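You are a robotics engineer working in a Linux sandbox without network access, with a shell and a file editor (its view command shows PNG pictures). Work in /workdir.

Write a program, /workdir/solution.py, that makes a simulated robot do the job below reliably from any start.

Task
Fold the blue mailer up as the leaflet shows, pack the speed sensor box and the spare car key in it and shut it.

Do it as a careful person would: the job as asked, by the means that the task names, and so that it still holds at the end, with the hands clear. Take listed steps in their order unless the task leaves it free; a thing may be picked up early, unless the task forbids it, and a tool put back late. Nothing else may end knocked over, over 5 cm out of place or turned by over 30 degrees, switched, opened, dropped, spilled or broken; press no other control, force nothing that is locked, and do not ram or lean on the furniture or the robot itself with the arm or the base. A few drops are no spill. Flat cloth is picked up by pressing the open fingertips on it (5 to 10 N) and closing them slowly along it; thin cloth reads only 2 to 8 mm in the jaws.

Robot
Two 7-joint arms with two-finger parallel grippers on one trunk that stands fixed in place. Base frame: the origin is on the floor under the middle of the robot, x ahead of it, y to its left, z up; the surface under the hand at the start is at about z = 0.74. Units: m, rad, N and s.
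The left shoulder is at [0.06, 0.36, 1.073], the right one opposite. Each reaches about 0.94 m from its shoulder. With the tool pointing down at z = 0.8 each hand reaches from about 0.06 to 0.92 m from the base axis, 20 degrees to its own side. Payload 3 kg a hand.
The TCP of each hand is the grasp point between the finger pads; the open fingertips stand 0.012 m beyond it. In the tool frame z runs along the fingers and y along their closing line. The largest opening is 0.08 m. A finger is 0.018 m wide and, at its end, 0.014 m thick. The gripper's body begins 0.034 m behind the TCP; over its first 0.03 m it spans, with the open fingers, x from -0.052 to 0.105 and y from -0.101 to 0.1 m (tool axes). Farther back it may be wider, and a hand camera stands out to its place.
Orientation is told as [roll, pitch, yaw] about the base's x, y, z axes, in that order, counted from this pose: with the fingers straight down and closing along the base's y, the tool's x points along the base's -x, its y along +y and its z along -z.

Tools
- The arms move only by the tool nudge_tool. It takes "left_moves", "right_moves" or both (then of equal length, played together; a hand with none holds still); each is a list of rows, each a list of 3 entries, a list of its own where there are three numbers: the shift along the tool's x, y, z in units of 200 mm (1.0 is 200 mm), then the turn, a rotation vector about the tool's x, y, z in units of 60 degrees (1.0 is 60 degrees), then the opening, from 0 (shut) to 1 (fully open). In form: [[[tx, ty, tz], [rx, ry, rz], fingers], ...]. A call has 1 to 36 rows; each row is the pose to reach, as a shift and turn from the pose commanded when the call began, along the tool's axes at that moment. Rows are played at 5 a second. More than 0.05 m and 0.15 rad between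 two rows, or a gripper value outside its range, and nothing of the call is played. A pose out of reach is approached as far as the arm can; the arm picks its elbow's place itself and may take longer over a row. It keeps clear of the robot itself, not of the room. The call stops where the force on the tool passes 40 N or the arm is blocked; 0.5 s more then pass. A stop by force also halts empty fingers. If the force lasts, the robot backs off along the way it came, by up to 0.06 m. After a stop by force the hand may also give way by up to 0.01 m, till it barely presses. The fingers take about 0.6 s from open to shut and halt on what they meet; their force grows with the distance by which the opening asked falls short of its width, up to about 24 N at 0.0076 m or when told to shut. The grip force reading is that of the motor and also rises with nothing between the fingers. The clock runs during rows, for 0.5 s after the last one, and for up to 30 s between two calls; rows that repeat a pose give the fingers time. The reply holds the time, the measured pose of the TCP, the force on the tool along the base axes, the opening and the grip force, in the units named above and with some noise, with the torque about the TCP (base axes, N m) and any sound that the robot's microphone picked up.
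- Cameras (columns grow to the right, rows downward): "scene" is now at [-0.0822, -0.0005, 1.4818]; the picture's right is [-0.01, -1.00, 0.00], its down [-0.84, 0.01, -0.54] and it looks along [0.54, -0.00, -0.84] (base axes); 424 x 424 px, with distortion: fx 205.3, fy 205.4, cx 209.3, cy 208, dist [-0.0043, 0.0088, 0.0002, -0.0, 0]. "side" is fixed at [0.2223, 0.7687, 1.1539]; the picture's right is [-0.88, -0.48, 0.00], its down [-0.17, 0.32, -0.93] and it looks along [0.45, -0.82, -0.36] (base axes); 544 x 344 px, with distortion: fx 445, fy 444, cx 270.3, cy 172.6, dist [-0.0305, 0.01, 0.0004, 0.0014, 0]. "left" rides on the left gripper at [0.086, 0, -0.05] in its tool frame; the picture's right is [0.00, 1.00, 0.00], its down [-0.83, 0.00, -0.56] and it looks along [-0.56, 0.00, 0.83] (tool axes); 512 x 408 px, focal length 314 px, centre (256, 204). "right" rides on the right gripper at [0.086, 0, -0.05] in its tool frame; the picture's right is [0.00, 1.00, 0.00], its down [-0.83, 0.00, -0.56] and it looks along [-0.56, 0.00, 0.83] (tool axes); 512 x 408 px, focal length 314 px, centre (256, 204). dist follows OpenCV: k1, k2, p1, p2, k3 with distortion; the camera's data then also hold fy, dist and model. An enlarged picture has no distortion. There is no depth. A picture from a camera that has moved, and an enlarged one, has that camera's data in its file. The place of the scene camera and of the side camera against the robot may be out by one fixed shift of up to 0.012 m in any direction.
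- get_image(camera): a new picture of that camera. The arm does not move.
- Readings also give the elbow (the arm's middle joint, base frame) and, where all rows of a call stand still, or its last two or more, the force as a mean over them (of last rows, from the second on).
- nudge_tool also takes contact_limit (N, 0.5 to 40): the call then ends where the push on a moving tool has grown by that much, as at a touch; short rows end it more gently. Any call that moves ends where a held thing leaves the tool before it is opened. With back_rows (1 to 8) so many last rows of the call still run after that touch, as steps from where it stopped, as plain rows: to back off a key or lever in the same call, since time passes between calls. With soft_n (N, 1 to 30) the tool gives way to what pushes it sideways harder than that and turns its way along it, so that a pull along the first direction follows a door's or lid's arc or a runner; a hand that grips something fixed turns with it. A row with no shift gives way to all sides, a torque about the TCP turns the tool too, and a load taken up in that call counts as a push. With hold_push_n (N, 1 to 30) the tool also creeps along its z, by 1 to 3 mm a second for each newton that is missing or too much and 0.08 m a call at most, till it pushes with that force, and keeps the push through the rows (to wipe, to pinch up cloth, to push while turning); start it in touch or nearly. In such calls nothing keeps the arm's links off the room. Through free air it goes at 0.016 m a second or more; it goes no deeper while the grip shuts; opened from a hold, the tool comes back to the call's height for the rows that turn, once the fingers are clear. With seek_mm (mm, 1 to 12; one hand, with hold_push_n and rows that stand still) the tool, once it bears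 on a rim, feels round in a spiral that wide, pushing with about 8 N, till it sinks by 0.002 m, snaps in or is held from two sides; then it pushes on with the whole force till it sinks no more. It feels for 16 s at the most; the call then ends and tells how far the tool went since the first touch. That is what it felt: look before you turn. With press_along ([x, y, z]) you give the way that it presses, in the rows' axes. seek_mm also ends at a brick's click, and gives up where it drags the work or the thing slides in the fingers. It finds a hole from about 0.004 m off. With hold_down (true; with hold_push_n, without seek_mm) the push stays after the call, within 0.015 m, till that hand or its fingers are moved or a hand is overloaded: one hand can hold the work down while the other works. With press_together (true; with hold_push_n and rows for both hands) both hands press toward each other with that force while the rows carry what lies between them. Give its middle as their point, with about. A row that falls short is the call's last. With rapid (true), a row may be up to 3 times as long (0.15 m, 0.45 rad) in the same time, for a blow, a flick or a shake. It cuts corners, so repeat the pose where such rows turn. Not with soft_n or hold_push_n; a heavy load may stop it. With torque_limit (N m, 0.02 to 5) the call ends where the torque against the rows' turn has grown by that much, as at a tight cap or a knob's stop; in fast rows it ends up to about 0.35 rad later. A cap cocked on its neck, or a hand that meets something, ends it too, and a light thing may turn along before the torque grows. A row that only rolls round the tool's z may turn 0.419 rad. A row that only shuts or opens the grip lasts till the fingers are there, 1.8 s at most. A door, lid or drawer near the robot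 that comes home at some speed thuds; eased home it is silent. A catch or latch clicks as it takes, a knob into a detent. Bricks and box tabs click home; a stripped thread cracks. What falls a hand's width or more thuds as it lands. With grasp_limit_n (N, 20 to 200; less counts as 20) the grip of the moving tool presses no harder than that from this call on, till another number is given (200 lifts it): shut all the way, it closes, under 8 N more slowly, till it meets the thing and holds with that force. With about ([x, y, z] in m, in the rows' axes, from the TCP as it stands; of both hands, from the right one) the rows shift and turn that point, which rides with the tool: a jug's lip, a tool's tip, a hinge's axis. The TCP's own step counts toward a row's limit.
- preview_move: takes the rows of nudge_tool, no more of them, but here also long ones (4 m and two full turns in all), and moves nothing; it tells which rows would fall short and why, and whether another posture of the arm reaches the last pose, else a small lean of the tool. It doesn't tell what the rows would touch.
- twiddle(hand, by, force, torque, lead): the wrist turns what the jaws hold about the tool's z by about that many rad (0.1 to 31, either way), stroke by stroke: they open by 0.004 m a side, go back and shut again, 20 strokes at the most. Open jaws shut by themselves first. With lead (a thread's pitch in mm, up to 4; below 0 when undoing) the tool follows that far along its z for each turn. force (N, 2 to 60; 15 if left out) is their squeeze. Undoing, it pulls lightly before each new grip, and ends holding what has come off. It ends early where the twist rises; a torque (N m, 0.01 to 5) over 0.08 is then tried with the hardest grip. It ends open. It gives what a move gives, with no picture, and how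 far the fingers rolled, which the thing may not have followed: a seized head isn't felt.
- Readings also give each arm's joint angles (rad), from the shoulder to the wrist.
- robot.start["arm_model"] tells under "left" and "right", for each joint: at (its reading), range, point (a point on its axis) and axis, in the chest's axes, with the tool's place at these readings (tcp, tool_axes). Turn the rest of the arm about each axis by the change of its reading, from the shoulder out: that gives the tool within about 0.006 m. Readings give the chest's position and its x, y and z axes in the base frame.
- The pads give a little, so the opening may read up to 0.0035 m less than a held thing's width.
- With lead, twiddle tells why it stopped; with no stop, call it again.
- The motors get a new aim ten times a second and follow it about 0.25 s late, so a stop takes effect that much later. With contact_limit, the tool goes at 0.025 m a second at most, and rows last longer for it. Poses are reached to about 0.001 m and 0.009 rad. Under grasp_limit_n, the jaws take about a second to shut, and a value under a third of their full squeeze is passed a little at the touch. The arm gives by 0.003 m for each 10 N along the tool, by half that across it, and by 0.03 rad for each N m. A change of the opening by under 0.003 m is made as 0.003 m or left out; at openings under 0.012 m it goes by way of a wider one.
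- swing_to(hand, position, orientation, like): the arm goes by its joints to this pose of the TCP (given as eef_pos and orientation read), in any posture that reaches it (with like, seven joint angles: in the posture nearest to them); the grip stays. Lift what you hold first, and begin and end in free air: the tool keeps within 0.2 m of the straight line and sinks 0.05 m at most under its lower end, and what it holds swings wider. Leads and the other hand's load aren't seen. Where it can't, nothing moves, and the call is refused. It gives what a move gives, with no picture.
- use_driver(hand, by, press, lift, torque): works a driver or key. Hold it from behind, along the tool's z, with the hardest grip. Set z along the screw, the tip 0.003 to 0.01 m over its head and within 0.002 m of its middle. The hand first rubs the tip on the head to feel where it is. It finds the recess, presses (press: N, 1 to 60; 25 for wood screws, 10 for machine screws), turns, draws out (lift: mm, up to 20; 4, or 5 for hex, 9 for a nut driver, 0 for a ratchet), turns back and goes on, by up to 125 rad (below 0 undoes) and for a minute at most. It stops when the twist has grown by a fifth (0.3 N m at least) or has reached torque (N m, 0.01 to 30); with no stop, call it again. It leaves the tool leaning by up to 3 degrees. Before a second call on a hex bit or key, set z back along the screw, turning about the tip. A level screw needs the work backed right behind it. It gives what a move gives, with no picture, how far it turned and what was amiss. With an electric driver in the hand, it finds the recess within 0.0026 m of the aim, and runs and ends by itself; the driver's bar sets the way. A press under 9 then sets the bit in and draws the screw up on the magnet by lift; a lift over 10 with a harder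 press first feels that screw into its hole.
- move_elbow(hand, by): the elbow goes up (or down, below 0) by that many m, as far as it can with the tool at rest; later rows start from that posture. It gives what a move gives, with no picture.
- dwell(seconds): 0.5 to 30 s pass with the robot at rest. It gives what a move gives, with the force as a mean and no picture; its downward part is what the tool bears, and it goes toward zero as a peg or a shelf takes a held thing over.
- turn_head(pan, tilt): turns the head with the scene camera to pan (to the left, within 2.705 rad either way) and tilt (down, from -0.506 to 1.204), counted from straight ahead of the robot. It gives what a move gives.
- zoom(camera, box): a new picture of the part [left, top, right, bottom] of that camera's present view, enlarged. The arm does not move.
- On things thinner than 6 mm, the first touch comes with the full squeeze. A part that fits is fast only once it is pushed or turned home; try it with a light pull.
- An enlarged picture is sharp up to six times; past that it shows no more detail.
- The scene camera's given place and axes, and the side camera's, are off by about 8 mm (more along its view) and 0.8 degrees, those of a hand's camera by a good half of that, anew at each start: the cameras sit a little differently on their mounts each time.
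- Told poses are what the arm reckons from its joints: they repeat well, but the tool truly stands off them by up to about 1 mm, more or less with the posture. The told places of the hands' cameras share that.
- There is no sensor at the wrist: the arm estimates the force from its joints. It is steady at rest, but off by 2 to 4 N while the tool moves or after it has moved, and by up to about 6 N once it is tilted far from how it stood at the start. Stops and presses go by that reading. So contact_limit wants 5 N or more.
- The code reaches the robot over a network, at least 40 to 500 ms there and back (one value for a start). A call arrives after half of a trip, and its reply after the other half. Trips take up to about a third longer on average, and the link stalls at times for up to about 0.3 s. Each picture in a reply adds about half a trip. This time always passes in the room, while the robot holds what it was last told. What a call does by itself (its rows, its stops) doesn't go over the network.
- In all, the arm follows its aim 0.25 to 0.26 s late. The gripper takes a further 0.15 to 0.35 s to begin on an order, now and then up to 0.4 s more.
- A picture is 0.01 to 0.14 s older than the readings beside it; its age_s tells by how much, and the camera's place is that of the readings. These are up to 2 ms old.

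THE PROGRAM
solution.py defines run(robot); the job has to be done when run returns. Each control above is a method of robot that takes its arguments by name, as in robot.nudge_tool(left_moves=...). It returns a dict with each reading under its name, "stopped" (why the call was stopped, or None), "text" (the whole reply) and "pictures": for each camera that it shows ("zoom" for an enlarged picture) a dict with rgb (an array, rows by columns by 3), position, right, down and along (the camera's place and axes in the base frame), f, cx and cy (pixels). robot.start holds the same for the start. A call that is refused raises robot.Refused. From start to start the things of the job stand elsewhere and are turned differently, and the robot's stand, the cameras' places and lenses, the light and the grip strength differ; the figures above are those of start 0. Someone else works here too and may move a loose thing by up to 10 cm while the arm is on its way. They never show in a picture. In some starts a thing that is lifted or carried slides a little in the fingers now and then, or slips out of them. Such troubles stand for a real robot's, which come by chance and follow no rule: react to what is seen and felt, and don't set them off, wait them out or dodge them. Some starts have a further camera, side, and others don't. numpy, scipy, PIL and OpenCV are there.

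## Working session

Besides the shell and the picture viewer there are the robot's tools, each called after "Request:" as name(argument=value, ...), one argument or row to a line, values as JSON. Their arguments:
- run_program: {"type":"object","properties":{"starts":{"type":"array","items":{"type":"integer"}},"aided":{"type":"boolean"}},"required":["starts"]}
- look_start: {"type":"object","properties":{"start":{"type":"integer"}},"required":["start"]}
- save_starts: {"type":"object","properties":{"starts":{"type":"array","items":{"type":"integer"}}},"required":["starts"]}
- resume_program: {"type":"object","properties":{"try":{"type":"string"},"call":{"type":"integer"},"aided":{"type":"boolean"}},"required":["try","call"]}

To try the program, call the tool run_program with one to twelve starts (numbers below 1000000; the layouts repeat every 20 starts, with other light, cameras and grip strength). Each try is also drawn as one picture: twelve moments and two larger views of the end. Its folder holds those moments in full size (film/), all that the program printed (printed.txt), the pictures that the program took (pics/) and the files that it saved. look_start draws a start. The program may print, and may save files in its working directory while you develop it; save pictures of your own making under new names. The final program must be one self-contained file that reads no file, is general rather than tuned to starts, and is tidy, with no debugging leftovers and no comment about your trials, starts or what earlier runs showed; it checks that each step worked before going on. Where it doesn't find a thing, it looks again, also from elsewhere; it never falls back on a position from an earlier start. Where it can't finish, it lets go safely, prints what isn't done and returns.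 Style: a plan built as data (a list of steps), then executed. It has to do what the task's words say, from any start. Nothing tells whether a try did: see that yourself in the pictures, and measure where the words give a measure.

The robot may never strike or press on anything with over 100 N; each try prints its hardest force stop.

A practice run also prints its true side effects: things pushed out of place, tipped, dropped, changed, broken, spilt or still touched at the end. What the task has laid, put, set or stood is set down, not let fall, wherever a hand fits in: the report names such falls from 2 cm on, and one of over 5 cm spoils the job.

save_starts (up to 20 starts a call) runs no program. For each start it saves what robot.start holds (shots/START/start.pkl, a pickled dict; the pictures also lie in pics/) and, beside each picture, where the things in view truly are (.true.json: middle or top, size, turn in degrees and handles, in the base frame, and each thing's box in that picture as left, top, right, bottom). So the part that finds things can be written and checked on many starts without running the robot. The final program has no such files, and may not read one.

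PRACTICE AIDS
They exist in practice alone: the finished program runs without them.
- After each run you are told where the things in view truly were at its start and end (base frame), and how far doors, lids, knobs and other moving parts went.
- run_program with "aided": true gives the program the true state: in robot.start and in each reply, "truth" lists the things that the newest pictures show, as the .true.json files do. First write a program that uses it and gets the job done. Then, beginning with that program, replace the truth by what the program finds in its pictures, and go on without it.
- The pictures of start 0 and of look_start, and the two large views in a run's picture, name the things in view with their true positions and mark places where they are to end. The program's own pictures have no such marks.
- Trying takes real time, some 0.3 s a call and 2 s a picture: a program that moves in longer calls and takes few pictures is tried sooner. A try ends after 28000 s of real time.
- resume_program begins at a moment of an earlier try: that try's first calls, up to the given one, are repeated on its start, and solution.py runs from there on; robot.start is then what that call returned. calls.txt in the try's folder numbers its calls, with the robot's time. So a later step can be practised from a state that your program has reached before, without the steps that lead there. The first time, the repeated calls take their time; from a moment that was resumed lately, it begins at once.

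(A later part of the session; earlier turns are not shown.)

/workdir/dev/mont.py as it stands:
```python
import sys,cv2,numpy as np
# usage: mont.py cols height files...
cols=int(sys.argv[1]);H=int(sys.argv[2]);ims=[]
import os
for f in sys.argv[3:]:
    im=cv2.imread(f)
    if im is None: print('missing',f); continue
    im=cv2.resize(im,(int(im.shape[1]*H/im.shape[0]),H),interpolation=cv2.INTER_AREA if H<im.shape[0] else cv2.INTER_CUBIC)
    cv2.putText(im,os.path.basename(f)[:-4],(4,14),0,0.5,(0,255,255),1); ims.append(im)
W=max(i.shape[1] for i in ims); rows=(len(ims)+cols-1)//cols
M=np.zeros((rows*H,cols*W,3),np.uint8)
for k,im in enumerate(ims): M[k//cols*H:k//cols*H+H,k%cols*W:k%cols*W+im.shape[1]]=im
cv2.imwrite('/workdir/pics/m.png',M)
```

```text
truly, at the start (base frame, m): blue mailer middle [0.587, -0.152, 0.741], turned -117.0 degrees; speed sensor box middle [0.568, 0.156, 0.75], turned -147.0 degrees; blue mailer inside top [0.591, -0.154, 0.743], turned -117.0 degrees; spare car key middle [0.542, -0.442, 0.748], turned -51.0 degrees; blue mailer left front ear middle [0.565, -0.019, 0.741], turned to -0.0 degrees (shut 90.0, open 0.0); blue mailer front wall middle [0.515, -0.114, 0.741], turned to 0.0 degrees (shut 90.0, open 0.0); blue mailer left outer wall middle [0.642, -0.046, 0.741], turned to -0.0 degrees (shut 90.0, open 0.0); blue mailer left wall top middle [0.657, -0.016, 0.741], turned to -0.0 degrees (shut 90.0, open 0.0); blue mailer left inner wall middle [0.672, 0.013, 0.741], turned to -0.0 degrees (shut 90.0, open 0.0); blue mailer right inner wall middle [0.502, -0.317, 0.741], turned to -0.0 degrees (shut 90.0, open 0.0); blue mailer right wall top middle [0.517, -0.288, 0.741], turned to -0.0 degrees (shut 90.0, open 0.0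); blue mailer right outer wall middle [0.533, -0.258, 0.741], turned to -0.0 degrees (shut 90.0, open 0.0); blue mailer right front ear middle [0.466, -0.211, 0.741], turned to -0.0 degrees (shut 90.0, open 0.0); blue mailer right back ear middle [0.61, -0.284, 0.741], turned to 0.0 degrees (shut 90.0, open 0.0); blue mailer left back ear middle [0.708, -0.093, 0.741], turned to 0.0 degrees (shut 90.0, open 0.0); blue mailer back wall middle [0.66, -0.189, 0.741], turned to -0.0 degrees (shut 90.0, open 0.0)
truly, at the end (base frame, m): blue mailer middle [0.599, -0.001, 0.741], turned -89.0 degrees; speed sensor box middle [0.628, -0.009, 0.753], turned 90.0 degrees; blue mailer inside top [0.603, -0.001, 0.743], turned -89.0 degrees; spare car key middle [0.589, 0.0, 0.751], turned 90.0 degrees; blue mailer right wall top middle [0.6, -0.086, 0.803], turned to 81.1 degrees (shut 90.0, open 0.0); blue mailer left wall top middle [0.598, 0.085, 0.803], turned to 82.5 degrees (shut 90.0, open 0.0); blue mailer right outer wall middle [0.6, -0.089, 0.772], turned to 89.6 degrees (shut 90.0, open 0.0); blue mailer left outer wall middle [0.598, 0.088, 0.772], turned to 89.6 degrees (shut 90.0, open 0.0); blue mailer right front ear middle [0.571, -0.086, 0.771], turned to 89.5 degrees (shut 90.0, open 0.0); blue mailer left front ear middle [0.569, 0.084, 0.771], turned to 89.4 degrees (shut 90.0, open 0.0); blue mailer right inner wall middle [0.6, -0.082, 0.774], turned to 98.2 degrees (shut 90.0, open 0.0); blue mailer left inner wall middle [0.598, 0.081, 0.774], turned to 96.8 degrees (shut 90.0, open 0.0); blue mailer right lid wing middle [0.601, -0.076, 0.778], turned to 95.0 degrees (shut 90.0, open 0.0); blue mailer right back ear middle [0.628, -0.085, 0.77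], turned to 89.5 degrees (shut 90.0, open 0.0); blue mailer left lid wing middle [0.6, 0.076, 0.778], turned to 92.1 degrees (shut 90.0, open 0.0); blue mailer left back ear middle [0.627, 0.085, 0.77], turned to 89.5 degrees (shut 90.0, open 0.0)
truly, parts that move: blue mailer left front ear turns from 90 (shut) to 0 (open) degrees: -0 at the start, -0.7 to 163.3 on the way, 89.4 at the end; blue mailer front wall turns from 90 (shut) to 0 (open) degrees: 0 at the start, -2.4 to 133.6 on the way, 89.3 at the end; blue mailer left outer wall turns from 90 (shut) to 0 (open) degrees: -0 at the start, -0 to 90 on the way, 89.6 at the end; blue mailer left wall top turns from 90 (shut) to 0 (open) degrees: -0 at the start, -0 to 98.3 on the way, 82.5 at the end; blue mailer left inner wall turns from 90 (shut) to 0 (open) degrees: -0 at the start, -0 to 108.5 on the way, 96.8 at the end; blue mailer right inner wall turns from 90 (shut) to 0 (open) degrees: -0 at the start, -0 to 107.8 on the way, 98.2 at the end; blue mailer right wall top turns from 90 (shut) to 0 (open) degrees: -0 at the start, -0.3 to 98.5 on the way, 81.1 at the end; blue mailer right outer wall turns from 90 (shut) to 0 (open) degrees: -0 at the start, -0.2 to 90.1 on the way, 89.6 at the end
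Trouble at 'pack the spare car key': the spare car key slides in the fingers
Trouble at 'pack the spare car key': stopped in row 6 (right hand): the held thing left the tool; the commanded pose is now the measured one
The mailer is folded, packed and shut.

start 216: the program ran to its end; ended at 841 s after 372 calls; force stops 1, the hardest at 40 N; side effects: speed sensor box was let fall 3 cm into its place; picture: runs/095_start216/film.png
truly, at the start (base frame, m): blue mailer middle [0.715, 0.102, 0.741], turned 37.0 degrees; speed sensor box middle [0.834, 0.367, 0.75], turned -4.0 degrees; blue mailer inside top [0.713, 0.105, 0.743], turned 37.0 degrees; spare car key middle [0.659, -0.178, 0.748], turned 143.0 degrees; blue mailer left front ear middle [0.678, -0.027, 0.741], turned to -0.0 degrees (shut 90.0, open 0.0); blue mailer left inner wall middle [0.567, -0.011, 0.741], turned to -0.0 degrees (shut 90.0, open 0.0); blue mailer left wall top middle [0.593, 0.009, 0.741], turned to -0.0 degrees (shut 90.0, open 0.0); blue mailer left outer wall middle [0.62, 0.03, 0.741], turned to -0.0 degrees (shut 90.0, open 0.0); blue mailer front wall middle [0.765, 0.037, 0.741], turned to 0.0 degrees (shut 90.0, open 0.0); blue mailer tuck flap middle [0.571, 0.292, 0.741], turned to -0.0 degrees (shut 90.0, open 0.0); blue mailer left back ear middle [0.581, 0.101, 0.741], turned to 0.0 degrees (shut 90.0, open 0.0); blue mailer left lid wing middle [0.538, 0.171, 0.741], turned to 0.0 degrees (shut 90.0, open 0.0); blue mailer lid middle [0.617, 0.231, 0.741], turned to -0.0 degrees (shut 90.0, open 0.0); blue mailer right front ear middle [0.85, 0.103, 0.741], turned to -0.0 degrees (shut 90.0, open 0.0); blue mailer back wall middle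 [0.666, 0.167, 0.741], turned to -0.0 degrees (shut 90.0, open 0.0); blue mailer right lid wing middle [0.696, 0.291, 0.741], turned to 0.0 degrees (shut 90.0, open 0.0)
truly, at the end (base frame, m): blue mailer middle [0.6, 0.002, 0.741], turned -86.0 degrees; speed sensor box middle [0.63, -0.013, 0.753], turned -87.0 degrees; blue mailer inside top [0.604, 0.002, 0.743], turned -86.0 degrees; spare car key middle [0.591, 0.0, 0.751], turned -87.0 degrees; blue mailer left wall top middle [0.594, 0.087, 0.803], turned to 80.1 degrees (shut 90.0, open 0.0); blue mailer right wall top middle [0.605, -0.083, 0.803], turned to 80.6 degrees (shut 90.0, open 0.0); blue mailer left outer wall middle [0.594, 0.09, 0.772], turned to 89.6 degrees (shut 90.0, open 0.0); blue mailer left back ear middle [0.623, 0.089, 0.77], turned to 89.5 degrees (shut 90.0, open 0.0); blue mailer right outer wall middle [0.606, -0.087, 0.772], turned to 89.6 degrees (shut 90.0, open 0.0); blue mailer left inner wall middle [0.595, 0.083, 0.774], turned to 99.2 degrees (shut 90.0, open 0.0); blue mailer left lid wing middle [0.596, 0.078, 0.778], turned to 91.2 degrees (shut 90.0, open 0.0); blue mailer right front ear middle [0.576, -0.085, 0.771], turned to 89.5 degrees (shut 90.0, open 0.0); blue mailer right inner wall middle [0.605, -0.079, 0.774], turned to 98.7 degrees (shut 90.0, open 0.0); blue mailer left front ear middle [0.565, 0.085, 0.771], turned to 89.5 degrees (shut 90.0, open 0.0); blue mailer right back ear middle [0.634, -0.081, 0.77], turned to 89.5 degrees (shut 90.0, open 0.0); blue mailer right lid wing middle [0.606, -0.073, 0.778], turned to 95.0 degrees (shut 90.0, open 0.0)
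truly, parts that move: blue mailer left front ear turns from 90 (shut) to 0 (open) degrees: -0 at the start, -0 to 161.3 on the way, 89.5 at the end; blue mailer left inner wall turns from 90 (shut) to 0 (open) degrees: -0 at the start, -0 to 111.1 on the way, 99.2 at the end; blue mailer left wall top turns from 90 (shut) to 0 (open) degrees: -0 at the start, -0 to 98.9 on the way, 80.1 at the end; blue mailer left outer wall turns from 90 (shut) to 0 (open) degrees: -0 at the start, -0.8 to 90.3 on the way, 89.6 at the end; blue mailer front wall turns from 90 (shut) to 0 (open) degrees: 0 at the start, -2.2 to 134.1 on the way, 89.2 at the end; blue mailer tuck flap turns from 90 (shut) to 0 (open) degrees: -0 at the start, -0 to 114 on the way, 88.1 at the end; blue mailer left back ear turns from 90 (shut) to 0 (open) degrees: 0 at the start, -32.7 to 150.9 on the way, 89.5 at the end; blue mailer left lid wing turns from 90 (shut) to 0 (open) degrees: 0 at the start, -1.1 to 159.7 on the way, 91.2 at the end
Trouble at 'fold over and lock the left wall': stopped in row 12 (left hand): the force on the tool passed its limit at 40 N (the readings are from after the stop); the commanded pose is now the measured one
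The mailer is folded, packed and shut.

start 217: the program ran to its end; ended at 743 s after 341 calls; force stops 0; side effects: none; picture: runs/095_start217/film.png
truly, at the start (base frame, m): blue mailer middle [0.588, 0.063, 0.741], turned -89.0 degrees; speed sensor box middle [0.503, 0.408, 0.75], turned 7.0 degrees; blue mailer inside top [0.592, 0.063, 0.743], turned -89.0 degrees; spare car key middle [0.597, -0.227, 0.748], turned -106.0 degrees; blue mailer left front ear middle [0.506, 0.169, 0.741], turned to -0.0 degrees (shut 90.0, open 0.0); blue mailer right inner wall middle [0.59, -0.123, 0.741], turned to -0.0 degrees (shut 90.0, open 0.0); blue mailer right wall top middle [0.589, -0.09, 0.741], turned to -0.0 degrees (shut 90.0, open 0.0); blue mailer left inner wall middle [0.585, 0.248, 0.741], turned to -0.0 degrees (shut 90.0, open 0.0); blue mailer left wall top middle [0.586, 0.215, 0.741], turned to -0.0 degrees (shut 90.0, open 0.0); blue mailer left outer wall middle [0.586, 0.182, 0.741], turned to -0.0 degrees (shut 90.0, open 0.0); blue mailer right outer wall middle [0.589, -0.056, 0.741], turned to -0.0 degrees (shut 90.0, open 0.0); blue mailer right back ear middle [0.669, -0.044, 0.741], turned to 0.0 degrees (shut 90.0, open 0.0); blue mailer front wall middle [0.506, 0.062, 0.741], turned to 0.0 degrees (shut 90.0, open 0.0); blue mailer right front ear middle [0.508, -0.046, 0.741], turned to -0.0 degrees (shut 90.0, open 0.0); blue mailer right lid wing middle [0.751, -0.035, 0.741], turned to 0.0 degrees (shut 90.0, open 0.0); blue mailer left back ear middle [0.667, 0.171, 0.741], turned to 0.0 degrees (shut 90.0, open 0.0)
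truly, at the end (base frame, m): blue mailer middle [0.602, 0.0, 0.741], turned -87.0 degrees; speed sensor box middle [0.63, 0.0, 0.753], turned -88.0 degrees; blue mailer inside top [0.606, 0.0, 0.743], turned -87.0 degrees; spare car key middle [0.591, -0.001, 0.751], turned -88.0 degrees; blue mailer left wall top middle [0.598, 0.085, 0.803], turned to 86.7 degrees (shut 90.0, open 0.0); blue mailer right wall top middle [0.606, -0.085, 0.803], turned to 80.9 degrees (shut 90.0, open 0.0); blue mailer right front ear middle [0.577, -0.087, 0.771], turned to 89.5 degrees (shut 90.0, open 0.0); blue mailer left front ear middle [0.569, 0.083, 0.771], turned to 89.4 degrees (shut 90.0, open 0.0); blue mailer left outer wall middle [0.598, 0.088, 0.772], turned to 89.6 degrees (shut 90.0, open 0.0); blue mailer right outer wall middle [0.606, -0.089, 0.772], turned to 89.6 degrees (shut 90.0, open 0.0); blue mailer left inner wall middle [0.598, 0.081, 0.773], turned to 92.6 degrees (shut 90.0, open 0.0); blue mailer right inner wall middle [0.606, -0.082, 0.774], turned to 98.3 degrees (shut 90.0, open 0.0); blue mailer left lid wing middle [0.6, 0.076, 0.778], turned to 92.2 degrees (shut 90.0, open 0.0); blue mailer right lid wing middle [0.607, -0.075, 0.778], turned to 94.6 degrees (shut 90.0, open 0.0); blue mailer left back ear middle [0.626, 0.086, 0.77], turned to 89.5 degrees (shut 90.0, open 0.0); blue mailer right back ear middle [0.635, -0.084, 0.77], turned to 89.5 degrees (shut 90.0, open 0.0)
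truly, parts that move: blue mailer left front ear turns from 90 (shut) to 0 (open) degrees: -0 at the start, -1 to 158.5 on the way, 89.4 at the end; blue mailer right inner wall turns from 90 (shut) to 0 (open) degrees: -0 at the start, -0 to 102.3 on the way, 98.3 at the end; blue mailer right wall top turns from 90 (shut) to 0 (open) degrees: -0 at the start, -0.2 to 94.5 on the way, 80.9 at the end; blue mailer left inner wall turns from 90 (shut) to 0 (open) degrees: -0 at the start, -0 to 96.2 on the way, 92.6 at the end; blue mailer left wall top turns from 90 (shut) to 0 (open) degrees: -0 at the start, -0 to 98.9 on the way, 86.7 at the end; blue mailer left outer wall turns from 90 (shut) to 0 (open) degrees: -0 at the start, -0 to 90.3 on the way, 89.6 at the end; blue mailer right outer wall turns from 90 (shut) to 0 (open) degrees: -0 at the start, -0.1 to 89.9 on the way, 89.6 at the end; blue mailer right back ear turns from 90 (shut) to 0 (open) degrees: 0 at the start, -34.4 to 147.6 on the way, 89.5 at the end
The mailer is folded, packed and shut.

start 218: the program ran to its end; ended at 810 s after 343 calls; force stops 0; side effects: speed sensor box was let fall 3 cm into its place; picture: runs/095_start218/film.png
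truly, at the start (base frame, m): blue mailer middle [0.56, -0.096, 0.741], turned -95.0 degrees; speed sensor box middle [0.507, 0.266, 0.75], turned 135.0 degrees; blue mailer inside top [0.564, -0.096, 0.743], turned -95.0 degrees; spare car key middle [0.65, -0.37, 0.748], turned -165.0 degrees; blue mailer right inner wall middle [0.544, -0.281, 0.741], turned to -0.0 degrees (shut 90.0, open 0.0); blue mailer right wall top middle [0.547, -0.248, 0.741], turned to -0.0 degrees (shut 90.0, open 0.0); blue mailer left inner wall middle [0.576, 0.089, 0.741], turned to -0.0 degrees (shut 90.0, open 0.0); blue mailer left wall top middle [0.574, 0.056, 0.741], turned to -0.0 degrees (shut 90.0, open 0.0); blue mailer right outer wall middle [0.55, -0.214, 0.741], turned to -0.0 degrees (shut 90.0, open 0.0); blue mailer right back ear middle [0.631, -0.21, 0.741], turned to 0.0 degrees (shut 90.0, open 0.0); blue mailer left outer wall middle [0.571, 0.023, 0.741], turned to -0.0 degrees (shut 90.0, open 0.0); blue mailer left back ear middle [0.65, 0.004, 0.741], turned to 0.0 degrees (shut 90.0, open 0.0); blue mailer right lid wing middle [0.714, -0.209, 0.741], turned to 0.0 degrees (shut 90.0, open 0.0); blue mailer left front ear middle [0.489, 0.018, 0.741], turned to -0.0 degrees (shut 90.0, open 0.0); blue mailer right front ear middle [0.471, -0.196, 0.741], turned to -0.0 degrees (shut 90.0, open 0.0); blue mailer left lid wing middle [0.731, -0.011, 0.741], turned to 0.0 degrees (shut 90.0, open 0.0)
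truly, at the end (base frame, m): blue mailer middle [0.599, 0.0, 0.741], turned -90.0 degrees; speed sensor box middle [0.628, -0.012, 0.753], turned 90.0 degrees; blue mailer inside top [0.603, 0.0, 0.743], turned -90.0 degrees; spare car key middle [0.589, 0.001, 0.751], turned -90.0 degrees; blue mailer left wall top middle [0.598, 0.086, 0.803], turned to 82.6 degrees (shut 90.0, open 0.0); blue mailer right wall top middle [0.599, -0.085, 0.803], turned to 81.1 degrees (shut 90.0, open 0.0); blue mailer left front ear middle [0.569, 0.085, 0.771], turned to 89.4 degrees (shut 90.0, open 0.0); blue mailer right front ear middle [0.569, -0.085, 0.771], turned to 89.5 degrees (shut 90.0, open 0.0); blue mailer left outer wall middle [0.598, 0.089, 0.772], turned to 89.6 degrees (shut 90.0, open 0.0); blue mailer right outer wall middle [0.599, -0.088, 0.772], turned to 89.6 degrees (shut 90.0, open 0.0); blue mailer left inner wall middle [0.598, 0.082, 0.774], turned to 96.7 degrees (shut 90.0, open 0.0); blue mailer right inner wall middle [0.599, -0.081, 0.774], turned to 98.1 degrees (shut 90.0, open 0.0); blue mailer left lid wing middle [0.6, 0.077, 0.778], turned to 92.1 degrees (shut 90.0, open 0.0); blue mailer right lid wing middle [0.6, -0.075, 0.778], turned to 94.0 degrees (shut 90.0, open 0.0); blue mailer left back ear middle [0.627, 0.086, 0.77], turned to 89.5 degrees (shut 90.0, open 0.0); blue mailer right back ear middle [0.627, -0.085, 0.77], turned to 89.5 degrees (shut 90.0, open 0.0)
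truly, parts that move: blue mailer right inner wall turns from 90 (shut) to 0 (open) degrees: -0 at the start, -0 to 107.7 on the way, 98.1 at the end; blue mailer right wall top turns from 90 (shut) to 0 (open) degrees: -0 at the start, -0.3 to 98 on the way, 81.1 at the end; blue mailer left inner wall turns from 90 (shut) to 0 (open) degrees: -0 at the start, -0 to 107.4 on the way, 96.7 at the end; blue mailer left wall top turns from 90 (shut) to 0 (open) degrees: -0 at the start, -0 to 98.3 on the way, 82.6 at the end; blue mailer right outer wall turns from 90 (shut) to 0 (open) degrees: -0 at the start, -0 to 89.9 on the way, 89.6 at the end; blue mailer right back ear turns from 90 (shut) to 0 (open) degrees: 0 at the start, -35.2 to 151.5 on the way, 89.5 at the end; blue mailer left outer wall turns from 90 (shut) to 0 (open) degrees: -0 at the start, -0 to 89.9 on the way, 89.6 at the end; blue mailer left back ear turns from 90 (shut) to 0 (open) degrees: 0 at the start, -35.2 to 150.8 on the way, 89.5 at the end
The mailer is folded, packed and shut.

start 219: the program ran to its end; ended at 777 s after 344 calls; force stops 0; side effects: speed sensor box was let fall 3 cm into its place; picture: runs/095_start219/film.png
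truly, at the start (base frame, m): blue mailer middle [0.532, 0.103, 0.741], turned -76.0 degrees; speed sensor box middle [0.684, 0.356, 0.75], turned 66.0 degrees; blue mailer inside top [0.536, 0.104, 0.743], turned -76.0 degrees; spare car key middle [0.482, -0.115, 0.748], turned 36.0 degrees; blue mailer left inner wall middle [0.486, 0.283, 0.741], turned to -0.0 degrees (shut 90.0, open 0.0); blue mailer left wall top middle [0.494, 0.251, 0.741], turned to -0.0 degrees (shut 90.0, open 0.0); blue mailer left outer wall middle [0.503, 0.218, 0.741], turned to -0.0 degrees (shut 90.0, open 0.0); blue mailer left back ear middle [0.584, 0.227, 0.741], turned to 0.0 degrees (shut 90.0, open 0.0); blue mailer right inner wall middle [0.579, -0.077, 0.741], turned to -0.0 degrees (shut 90.0, open 0.0); blue mailer right wall top middle [0.57, -0.045, 0.741], turned to -0.0 degrees (shut 90.0, open 0.0); blue mailer left lid wing middle [0.665, 0.24, 0.741], turned to 0.0 degrees (shut 90.0, open 0.0); blue mailer left front ear middle [0.428, 0.187, 0.741], turned to -0.0 degrees (shut 90.0, open 0.0); blue mailer right front ear middle [0.481, -0.021, 0.741], turned to -0.0 degrees (shut 90.0, open 0.0); blue mailer right outer wall middle [0.562, -0.012, 0.741], turned to -0.0 degrees (shut 90.0, open 0.0); blue mailer right back ear middle [0.637, 0.019, 0.741], turned to 0.0 degrees (shut 90.0, open 0.0); blue mailer back wall middle [0.612, 0.124, 0.741], turned to -0.0 degrees (shut 90.0, open 0.0)
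truly, at the end (base frame, m): blue mailer middle [0.6, 0.002, 0.741], turned -87.0 degrees; speed sensor box middle [0.628, -0.005, 0.753], turned 92.0 degrees; blue mailer inside top [0.604, 0.002, 0.743], turned -87.0 degrees; spare car key middle [0.589, 0.002, 0.751], turned 92.0 degrees; blue mailer left wall top middle [0.596, 0.087, 0.803], turned to 82.2 degrees (shut 90.0, open 0.0); blue mailer right wall top middle [0.604, -0.083, 0.803], turned to 85.1 degrees (shut 90.0, open 0.0); blue mailer left front ear middle [0.567, 0.086, 0.771], turned to 89.4 degrees (shut 90.0, open 0.0); blue mailer left outer wall middle [0.596, 0.09, 0.772], turned to 89.6 degrees (shut 90.0, open 0.0); blue mailer right front ear middle [0.574, -0.084, 0.771], turned to 89.4 degrees (shut 90.0, open 0.0); blue mailer right outer wall middle [0.604, -0.087, 0.772], turned to 89.6 degrees (shut 90.0, open 0.0); blue mailer left inner wall middle [0.596, 0.083, 0.774], turned to 97.1 degrees (shut 90.0, open 0.0); blue mailer left lid wing middle [0.598, 0.078, 0.778], turned to 92.8 degrees (shut 90.0, open 0.0); blue mailer right inner wall middle [0.603, -0.079, 0.773], turned to 94.2 degrees (shut 90.0, open 0.0); blue mailer left back ear middle [0.624, 0.088, 0.77], turned to 89.5 degrees (shut 90.0, open 0.0); blue mailer right lid wing middle [0.604, -0.073, 0.778], turned to 94.8 degrees (shut 90.0, open 0.0); blue mailer right back ear middle [0.632, -0.082, 0.77], turned to 89.5 degrees (shut 90.0, open 0.0)
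truly, parts that move: blue mailer left inner wall turns from 90 (shut) to 0 (open) degrees: -0 at the start, -0 to 99.8 on the way, 97.1 at the end; blue mailer left wall top turns from 90 (shut) to 0 (open) degrees: -0 at the start, -0 to 99.2 on the way, 82.2 at the end; blue mailer left outer wall turns from 90 (shut) to 0 (open) degrees: -0 at the start, -0 to 90.3 on the way, 89.6 at the end; blue mailer left back ear turns from 90 (shut) to 0 (open) degrees: 0 at the start, -35 to 152.6 on the way, 89.5 at the end; blue mailer right inner wall turns from 90 (shut) to 0 (open) degrees: -0 at the start, -0 to 108.6 on the way, 94.2 at the end; blue mailer right wall top turns from 90 (shut) to 0 (open) degrees: -0 at the start, -0.2 to 97.2 on the way, 85.1 at the end; blue mailer left lid wing turns from 90 (shut) to 0 (open) degrees: 0 at the start, -1 to 161.1 on the way, 92.8 at the end; blue mailer left front ear turns from 90 (shut) to 0 (open) degrees: -0 at the start, -1.5 to 159.6 on the way, 89.4 at the end
The mailer is folded, packed and shut.
```

```bash
cd /workdir
cp solution.py keep/solution_095.py; ls runs/095_start210 runs/095_start210/pics | head -120; grep -n "" runs/095_start210/calls.txt | sed -n 195,260p | cut -c1-220
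```

```text
runs/095_start210:
calls.txt
film
film.png
pics
printed.txt
solution.py

runs/095_start210/pics:
000_left.json
000_left.png
000_right.json
000_right.png
000_scene.json
000_scene.png
000_side.json
000_side.png
006_scene.json
006_scene.png
007_zoom.json
007_zoom.png
008_zoom.json
008_zoom.png
011_left.json
011_left.png
013_left.json
013_left.png
020_right.json
020_right.png
022_right.json
022_right.png
027_zoom.json
027_zoom.png
043_zoom.json
043_zoom.png
048_left.json
048_left.png
050_left.json
050_left.png
054_left.json
054_left.png
060_left.json
060_left.png
064_zoom.json
064_zoom.png
069_right.json
069_right.png
071_right.json
071_right.png
075_right.json
075_right.png
081_right.json
081_right.png
088_zoom.json
088_zoom.png
090_zoom.json
090_zoom.png
097_zoom.json
097_zoom.png
102_zoom.json
102_zoom.png
105_zoom.json
105_zoom.png
118_zoom.json
118_zoom.png
123_zoom.json
123_zoom.png
128_zoom.json
128_zoom.png
140_zoom.json
140_zoom.png
144_zoom.json
144_zoom.png
156_zoom.json
156_zoom.png
158_zoom.json
158_zoom.png
165_zoom.json
165_zoom.png
176_zoom.json
176_zoom.png
181_zoom.json
181_zoom.png
183_zoom.json
183_zoom.png
196_zoom.json
196_zoom.png
201_zoom.json
201_zoom.png
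208_zoom.json
208_zoom.png
219_zoom.json
219_zoom.png
224_zoom.json
224_zoom.png
226_zoom.json
226_zoom.png
236_zoom.json
236_zoom.png
249_zoom.json
249_zoom.png
253_zoom.json
253_zoom.png
254_zoom.json
254_zoom.png
258_left.json
258_left.png
260_left.json
260_left.png
263_left.json
263_left.png
267_left.json
267_left.png
268_zoom.json
268_zoom.png
270_left.json
270_left.png
283_zoom.json
283_zoom.png
284_zoom.json
195:195 447.5 s nudge_tool
196:196 452.3 s nudge_tool
197:197 452.5 s zoom
198:198 458.2 s nudge_tool
199:199 459.0 s nudge_tool
200:200 463.1 s nudge_tool
201:201 464.4 s nudge_tool
202:202 468.4 s nudge_tool
203:203 473.0 s nudge_tool
204:204 474.8 s nudge_tool
205:205 478.5 s nudge_tool
206:206 481.1 s nudge_tool
207:207 483.2 s nudge_tool
208:208 484.8 s swing_to
209:209 484.9 s zoom
210:210 490.1 s nudge_tool
211:211 491.9 s nudge_tool
212:212 492.9 s swing_to
213:213 493.0 s zoom
214:214 493.4 s zoom
215:215 494.3 s nudge_tool
216:216 495.9 s swing_to
217:217 497.3 s nudge_tool
218:218 497.5 s get_image
219:219 498.8 s nudge_tool
220:220 499.0 s get_image
221:221 500.9 s nudge_tool
222:222 502.7 s nudge_tool
223:223 502.8 s get_image
224:224 503.9 s nudge_tool
225:225 507.5 s nudge_tool
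226:226 507.7 s get_image
227:227 507.9 s zoom
228:228 509.4 s nudge_tool
229:229 509.5 s get_image
230:230 514.7 s nudge_tool
231:231 518.3 s nudge_tool
232:232 519.5 s nudge_tool
233:233 522.2 s nudge_tool
234:234 526.0 s nudge_tool
235:235 527.0 s swing_to
236:236 528.0 s nudge_tool
237:237 529.6 s nudge_tool
238:238 530.8 s nudge_tool
239:239 532.8 s nudge_tool
240:240 534.4 s swing_to
241:241 534.6 s zoom
242:242 535.0 s zoom
243:243 536.9 s nudge_tool
244:244 538.8 s nudge_tool
245:245 538.9 s get_image
246:246 541.0 s nudge_tool
247:247 542.8 s nudge_tool
248:248 543.6 s swing_to
249:249 543.8 s zoom
250:250 547.9 s nudge_tool
251:251 548.0 s zoom
252:252 552.2 s nudge_tool
253:253 553.6 s nudge_tool
254:254 561.0 s nudge_tool
255:255 564.9 s nudge_tool
256:256 566.7 s nudge_tool
257:257 567.7 s swing_to
258:258 567.8 s zoom
259:259 569.9 s nudge_tool
260:260 571.8 s nudge_tool
```

View /workdir/runs/095_start210/film.png

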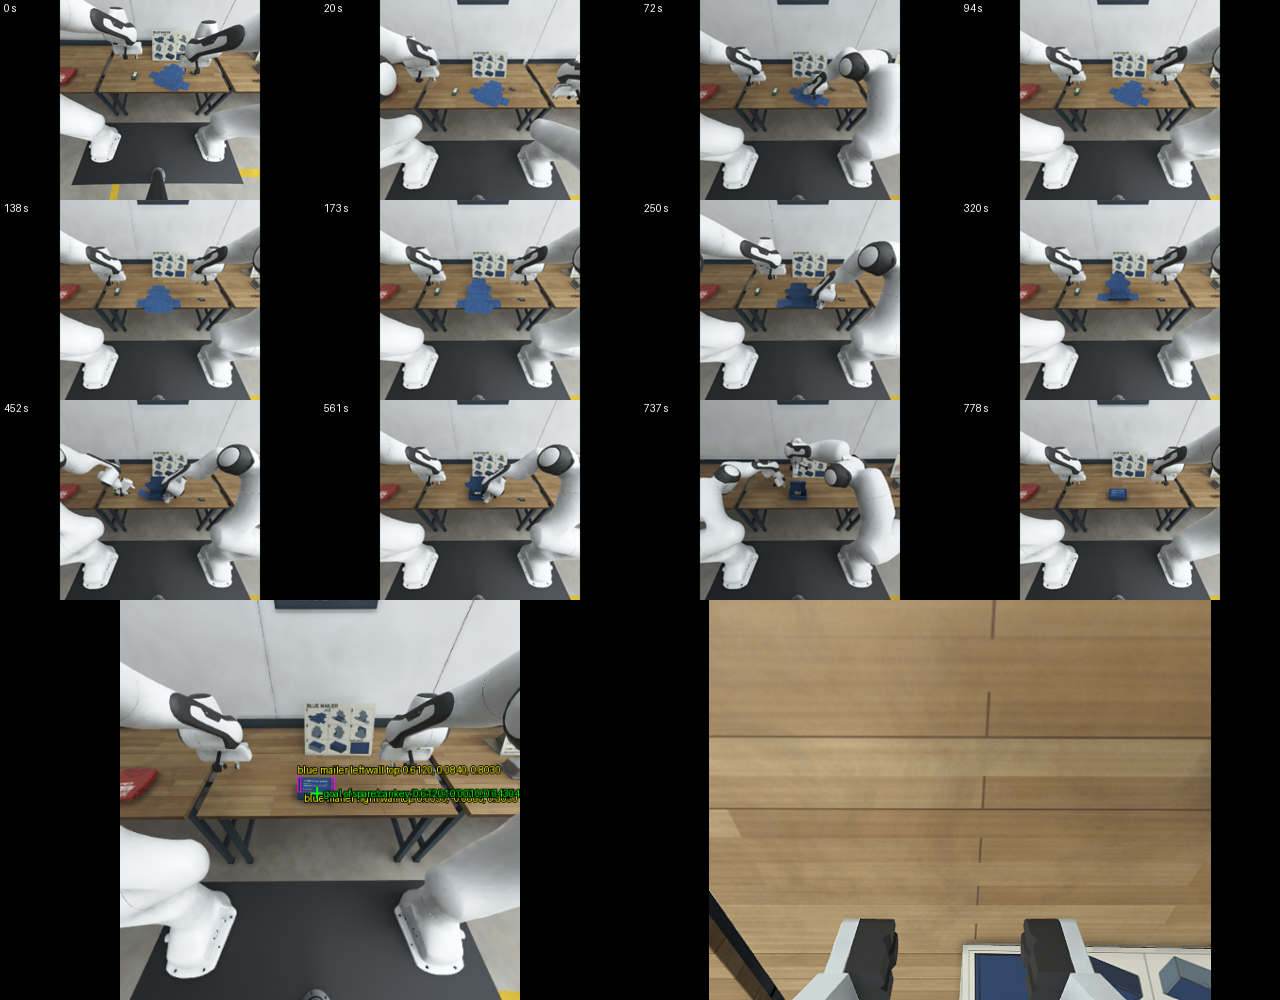

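```bash
cd /workdir && python3 dev/mont.py 3 400 runs/095_start210/pics/263_left.png runs/095_start210/pics/267_left.png runs/095_start210/pics/270_left.png runs/095_start210/pics/283_zoom.png runs/095_start210/pics/284_zoom.png $(ls runs/095_start210/pics/28[5-9]_left.png runs/095_start210/pics/29[0-2]_left.png 2>/dev/null | head -1); cat src/model.py; cat dev/mk.py dev/harness.py
```

```text
# ---------------------------------------------------------------- the mailer
# Its frame lies in the middle of the floor panel: u toward the lid, v to the left.
CARD = 3.0
HALF_DEPTH = 51.5
CENTROID = vec(55, 0)                     # of the flat blank

Item = namedtuple("Item", "name size colour")
SENSOR = Item("speed sensor box", (100, 40, 20), "green")
KEY = Item("spare car key", (68, 36, 16), "black")


def rect(u0, u1, v0, v1):
    return [(u0, v0), (u1, v0), (u1, v1), (u0, v1)]


def mailer_panels():
    """For each panel of the flat blank: its parent, a point and the axis of its crease, its outline."""
    panels = {
        "floor": (None, None, None, rect(-51.5, 51.5, -88.2, 88.2)),
        "front": ("floor", (-51.5, 0), Y, rect(-113, -51.5, -84.7, 84.7)),
        "back": ("floor", (51.5, 0), -Y, rect(51.5, 112, -84.7, 84.7)),
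        "lid": ("back", (112, 0), -Y, rect(112, 212, -77, 77)),
        "flap": ("lid", (212, 0), -Y, [(212, -72), (247, -72), (260, -67), (266.5, -54),
                                       (266.5, 54), (260, 67), (247, 72), (212, 72)]),
    }
    ear = [(53.2, 84.7), (110, 84.7), (110, 107), (94.5, 132), (53.2, 132)]
    wing = [(114, 77), (120, 95), (135, 113), (158, 128), (188, 128), (207, 77)]
    for side, name in HAND.items():
        for part, parent, crease, outline in (
                ("front ear", "front", 84.7, [(-u, v) for u, v in ear]),
                ("back ear", "back", 84.7, ear),
                ("wing", "lid", 77, wing),
                ("outer", "floor", 88.2, rect(-52.5, 52.5, 88.2, 149.5)),
                ("top", name + " outer", 149.5, rect(-48, 48, 149.5, 156)),
                ("inner", name + " top", 156, [(-48, 156), (48, 156), (45.5, 215.5), (-45.5, 215.5)])):
            panels[f"{name} {part}"] = (parent, (0, side * crease), side * X, [(u, side * v) for u, v in outline])
    return panels


PANELS = mailer_panels()


def panel_frames(folds):
    """Rotation and shift that take each panel from the flat blank to its folded place."""
    frames = {}
    for name, (parent, point, axis, _) in PANELS.items():
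        if parent is None:
            frames[name] = np.eye(3), np.zeros(3)
            continue
        spin, pivot = turn(axis, folds.get(name, 0)), vec(*point, CARD / 2)
        outer_spin, outer_shift = frames[parent]
        frames[name] = outer_spin @ spin, outer_shift + outer_spin @ (pivot - spin @ pivot)
    return frames


def touching(point, normal, lean=(0, 0), yaw=0, gap=0, finger=0):
    """The pose in which a fingertip (finger 1 or -1; 0 for both) touches a face at point."""
    way = axes(pose(0, 0, 0, lean, yaw)).T @ normal
    half_width = 7 if finger else 14 + gap / 2
    depth = 6 * abs(way[0]) + 3 * np.hypot(way[0], way[2]) + half_width * abs(way[1]) + 12 * max(way[2], 0)
    return pose(*(point + depth * normal), lean, yaw, gap, point=(0, finger * (gap / 2 + 7), -3))


def behind(folds, panel, u, v, **hand):
    """The pose in which a fingertip touches the outer face of a panel at u, v of the flat blank."""
    spin, shift = panel_frames(folds)[panel]
    return touching(spin @ vec(u, v, 0) + shift, -spin[:, 2], **hand)


def blend(first, last, share):
    share = np.clip(share, 0, 1)
    return vec(*first) * (1 - share) + vec(*last) * share


def on_front_wall(angle, gap, depth=20, v=-50, out=32):
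    """The pose in which the right hand, leaning out to its side, has the front wall between its pads."""
    upright = pose(-HALF_DEPTH, v, 63 - depth, (0, -out), 90, gap)
    return swung(upright, Y, angle - 90, (-HALF_DEPTH, 0, CARD / 2))


SIDE_GRIP = pose(-18, -85, 44, lean=(-33, 0), gap=36)


def spot(site, point):
    """Where a point of the frame at site lies on the table."""
    return site[:2] + turn(Z, site[2])[:2, :2] @ point


def within(site, point):
    """Where a point of the table lies in the frame at site."""
    return (point[:2] - site[:2]) @ turn(Z, site[2])[:2, :2]


def apart(site, other):
    """How far two sites differ, in mm at 100 mm from their middle."""
    return np.linalg.norm(site[:2] - other[:2]) + 100 * abs(np.radians(wrap(site[2] - other[2])))
"""mk.py 'python body of test(job)' | file.py  [run mark]: builds solution.py = src parts + harness + experiment"""
import sys,pickle,glob,os
s=''.join(open('/workdir/src/%s.py'%n).read() for n in('core','model','vision','steps'))+open('/workdir/dev/harness.py').read()
if len(sys.argv)>2:
    d=glob.glob('/workdir/runs/%s'%(sys.argv[2] if '_' in sys.argv[2] else '%03d_*'%int(sys.argv[2])))[0]
    n,blob=pickle.load(open(d+'/state.pkl','rb'))[sys.argv[3]]; print('resume',os.path.basename(d),'call',n)
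    s=s.replace('RESUME=None','RESUME=%r'%blob).replace('NCALL=0','NCALL=%d'%n)
s+=open(sys.argv[1]).read() if os.path.exists(sys.argv[1]) else 'def test(job):\n    '+sys.argv[1]+'\n'
compile(s,'solution.py','exec'); open('/workdir/solution.py','w').write(s)


# ---------------- dev harness
import pickle,sys,time,traceback
np.set_printoptions(precision=1,suppress=True,linewidth=200)
RESUME=None
NCALL=0
NOW=[None,'']
TRUTH={}; LOG=[]; MARKS={}
import builtins
QUIET=[False]; DETAIL=open('detail.txt','w')
def print(*a):
    line=' '.join(map(str,a)); DETAIL.write(line+'\n'); DETAIL.flush()
    if not QUIET[0] or line.startswith(('Trouble','HALT','marks','   at','Not done','The mailer')): builtins.print(line)
Rig.force=lambda s,h:vec(*s.reading.get(HAND[h]+"_mean force",s.reading[HAND[h]+"_contact_force"]))
Rig.lag=lambda s,h:s.measured(h,s.aim[h][5])[:3]-s.aim[h][:3]
class Spy:
    def __init__(s,r): s.r=r; s.Refused=r.Refused; s.start=r.start; s.clock=r.start.get('clock',0); s.n=NCALL; s.note(r.start)
    def note(s,r):
        s.clock=r.get('clock',s.clock); 'left_joint angles' in r and LOG.append(('q',s.n,NOW[1],r['left_joint angles'],r['right_joint angles'],r['left_contact_force'],r['right_contact_force'],r['left_finger_force'],r['right_finger_force'],r['left_opening'],r['right_opening'])); t=r.get('truth')
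        if t:
            for x in (t['things'] if isinstance(t,dict) else t): TRUTH[x['name'].replace('blue mailer ','')]=x
    def __getattr__(s,n):
        def f(**k):
            r=getattr(s.r,n)(**k); s.n+=1; s.note(r)
            for l in (r.get('text') or '').splitlines():
                if 'heard' in l or 'out of reach' in l: print('   [%d] %s'%(s.n,l.strip()[:150]))
            if r.get('stopped'): print('   [%d] stopped: %s'%(s.n,r['stopped'][:150]))
            return r
        return f
NAMES={'front':'front wall','back':'back wall','lid':'lid','flap':'tuck flap'}; SHORT={k:k for k in NAMES}
for _s,_n in(('L','left'),('R','right')):
    for _k,_p,_v in(('fear','front ear','front ear'),('bear','back ear','back ear'),('wing','wing','lid wing'),('outer','outer','outer wall'),('top','top','wall top'),('inner','inner','inner wall')): NAMES[_n+' '+_p]=_n+' '+_v; SHORT[_n+' '+_p]=_k+_s
def true_angles(): return {k:TRUTH[v]['now'] for k,v in NAMES.items() if v in TRUTH}
def true_site():
    m=TRUTH['blue mailer']; return vec(1e3*m['centre'][0],1e3*m['centre'][1],wrap(m['yaw']+90))
def dsite(a,b,per=360): return np.r_[a[:2]-b[:2],wrap(a[2]-b[2],per)]
def tell(job,tag,side=None):
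    r=job.rig; s='%s t%.0f n%d '%(tag,job.robot.clock,job.robot.n)
    if TRUTH:
        m=TRUTH['blue mailer']; s+=' '.join('%s %.0f'%(SHORT[k],v) for k,v in true_angles().items() if abs(v)>=2 and k not in job.locked)+' | %.0f %.0f %.0f'%tuple(true_site())+(' tilt%s'%m['tilt'] if m['tilt'] else '')
    else: s+=' '.join('%s %.0f'%(SHORT[k],v) for k,v in job.folds.items() if k not in job.locked)+' | %s'%job.site
    s+=' | j1 %.1f %.1f'%tuple(r.reading[n+'_joint angles'][0] for n in HAND.values())
    for h in ([side] if side else []): s+=' | lag %s F %s gap %.1f'%(r.lag(h),np.round(r.force(h)),r.gap(h))
    print(s)
def items(job,tag):
    m=true_site(); s=tag
    for n in('speed sensor box','spare car key'):
        t=TRUTH[n]; c=turn(Z,-m[2])@(1e3*vec(*t['centre'])-vec(m[0],m[1],740)); s+=' | %s %s yaw %.0f tilt %s'%(n[:5],np.round(c),wrap(t['yaw']-m[2]-90,180),t['tilt'])
    print(s)
def snap(job,name,cam='side',at=(0,0,50),rad=170):
    c=job.robot.get_image(camera=cam)['pictures'][cam]
    P=(placed(job.site,pose(*at))[:3]+TABLE)/1e3; d=P-c['position']; z=d@c['along']; u=vec(c['cx']+c['f']*(d@c['right'])/z,c['cy']+c['f']*(d@c['down'])/z)
    H,W=c['rgb'].shape[:2]; r=min(rad/1e3*c['f']/z,H/2); rx=r*W/H; x0=np.clip(u[0]-rx,0,W-2*rx); y0=np.clip(u[1]-r,0,H-2*r)
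    p=job.robot.zoom(camera=cam,box=[int(b) for b in(x0,y0,x0+2*rx,y0+2*r)])['pictures']['zoom']
    cv2.imwrite(name+'.png',p['rgb'][:,:,::-1])
_init=View.__init__
def _vinit(s,picture,error=np.zeros(6),limbs=(),rows=None):
    limbs=list(limbs); s.args=dict(picture={k:v for k,v in picture.items() if k!='rgb'},png=cv2.imencode('.png',picture['rgb'])[1],error=error,limbs=limbs,rows=rows,truth=dict(TRUTH),step=NOW[1],n=NOW[0].robot.n); _init(s,picture,error,limbs,rows)
View.__init__=_vinit
_fit=fit_mailer
def fit_mailer(view,site,folds,loose):
    out=_fit(view,site,folds,loose); LOG.append(('fit',view.args,site.copy(),dict(folds),loose,out))
    s='   fit mis %.3f'%mismatch(view,draw_mailer(view,*out))
    if TRUTH: a=true_angles(); s+=' err %s '%dsite(out[0],true_site())+' '.join('%s %.0f'%(SHORT[k],out[1][k]-a[k]) for k in loose if k in a)
    print(s); return out
_find=find_item
def find_item(view,item,edge):
    out=_find(view,item,edge); LOG.append(('item',view.args,tuple(item),edge,out)); t=TRUTH.get(item.name)
    print('   item',item.name[:5],out if out is None or not t else 'err %s'%dsite(out,vec(1e3*t['centre'][0],1e3*t['centre'][1],t['yaw']),180)); return out
_cal=calibrate
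def calibrate(views,sites):
    LOG.append(('cal',{k:[v.args for v in w] for k,w in views.items()},sites)); t=time.process_time(); out=_cal(views,sites)
    print('   cal %.1fs'%(time.process_time()-t),dsite(out[0],true_site()) if TRUTH else out[0],*out[1].values()); return out
def packdrop(b):
    return b and (b[0].eye,b[0].frame,{k:b[0].picture[k] for k in('f','cx','cy')},cv2.imencode('.png',np.uint8(255*b[1]))[1])
def unpackdrop(b):
    if not b: return None
    v=View.__new__(View); v.eye,v.frame,v.picture=b[:3]; return v,np.float32(cv2.imdecode(b[3],0))/255
def mark(job,name):
    MARKS[name]=(job.robot.n,pickle.dumps(dict(backdrop=packdrop(job.backdrop),table=job.rig.table,aim=job.rig.aim,truth=TRUTH,reading={k:v for k,v in job.rig.reading.items() if k not in('pictures','truth','text','arm_model')},**{k:v for k,v in job.__dict__.items() if k not in('rig','robot','scene','backdrop') and (k!='load' or not v)})))
    pickle.dump(MARKS,open('state.pkl','wb'))
def steps(job,first,last=99):
    for i,step in list(enumerate(PLAN))[first:last]:
        mark(job,str(i)); NOW[1]=i
        try: ok=carry_out(job,step)
        finally: tell(job,'== %d %s'%(i,step.action.__name__))
        if not ok: raise Trouble('gave up')
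        if i==0: print('   edge %.0f'%job.edge)
        if i==1: print('   edge level %.1f %.1f'%tuple(t[2]-740 for t in job.rig.table.values()))
        if TRUTH and 'pack' in step.aim or 'settle' in step.aim and TRUTH: job.robot.get_image(camera='scene'); items(job,'   ')
def run(robot):
    robot=Spy(robot); job=Job(robot); NOW[0]=job
    if RESUME:
        st=pickle.loads(RESUME); job.rig.aim=st.pop('aim'); job.rig.table=st.pop('table',job.rig.table); t=st.pop('truth'); TRUTH.update({**t,**TRUTH}); job.rig.reading={**st.pop('reading'),**{k:v for k,v in robot.start.items() if k!='pictures'}}; job.__dict__.update(st); job.backdrop=unpackdrop(st.get('backdrop'))
        job.scene=View(robot.get_image(camera='scene')['pictures']['scene'],job.errors['scene'])
    try: test(job)
    except Exception as e:
        print('HALT',repr(e)[:200])
        if not isinstance(e,(Trouble,robot.Refused)): traceback.print_exc()
        else: print('   at',[(f.name,f.lineno) for f in traceback.extract_tb(e.__traceback__)][-4:])
        robot.get_image(camera='scene')
        for h in HAND: tell(job,'halt',h)
        if job.site is not None:
            snap(job,'halt_scene','scene',rad=230)
            try: snap(job,'halt_side',rad=230)
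            except robot.Refused: pass
    mark(job,'end'); pickle.dump(LOG,open('log.pkl','wb')); print('marks',' '.join('%s:%d'%(k,v[0]) for k,v in MARKS.items()))
def traced(job,cam='side',at=(60,0,30),rad=230,every=1,hands=(1,-1)):
    """snapshot + truth after every play"""
    play=job.rig.play; k=[0]
    def p(paths,*a,**o):
        r=play(paths,*a,**o); k[0]+=1
        if k[0]%every==0: snap(job,'t%02d'%k[0],cam,at,rad)
        else: job.robot.get_image(camera='scene')
        tell(job,'  t%02d'%k[0],list(paths)[0]); return r
    job.rig.play=p
def chopped(job,rows=6,cam=None,at=(20,0,110),rad=130,when=lambda paths,o:True):
    """truth (and a snapshot) every few rows"""
    play=job.rig.play; k=[0]
    def p(paths,*a,**o):
        n=max(map(len,paths.values()))
        if not when(paths,o): return play(paths,*a,**o)
        for i in range(0,n,rows):
            r=play({s:v[i:i+rows] for s,v in paths.items() if v[i:i+rows]},*a,**o); k[0]+=1
            if cam: snap(job,'t%02d'%k[0],cam,at,rad)
            else: job.robot.get_image(camera='scene')
            tell(job,'  t%02d'%k[0],list(paths)[0])
        return r
    job.rig.play=p
_withdraw=Job.withdraw; NT=[0]
def _w(job):
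    NT[0]+=1
    if NT[0]<=24 and job.scene is not None:
        job.robot.get_image(camera='scene')
        for h in HAND: tell(job,'   trouble',h)
        if job.site is not None:
            snap(job,'w%d_scene'%NT[0],'scene',rad=260)
            try: snap(job,'w%d_side'%NT[0],rad=230)
            except job.robot.Refused: pass
    _withdraw(job)
Job.withdraw=_w
_slip=slippage
def slippage(a,b):
    m=_slip(a,b); print('   slippage %.1f'%m); return m
_mis=mismatch
def mismatch(view,drawing):
    m=_mis(view,drawing); f=sys._getframe(1).f_code.co_name
    if f in('pick','carry'): print('   %s %.3f'%(f,m)); LOG.append((f,view.args,m))
    return m
def _confirm(job):
    v=job.mailer_view(); m=mismatch(v,draw_mailer(v,job.site,job.folds)); LOG.append(('confirm',v.args,job.site.copy(),dict(job.folds),m))
    if m>0.006: print('   confirm %.3f'%m)
    if m>0.02: raise Trouble("the mailer has moved")
Job.confirm=_confirm
_taken=Job.taken
def _tk(s,view,u,size):
    r=_taken(s,view,u,size); print('   edge taken u%d %.2f'%(u,r)); cv2.imwrite('in_%s.png'%NOW[1],view.picture['rgb'][:,:,::-1]); return r
Job.taken=_tk
```

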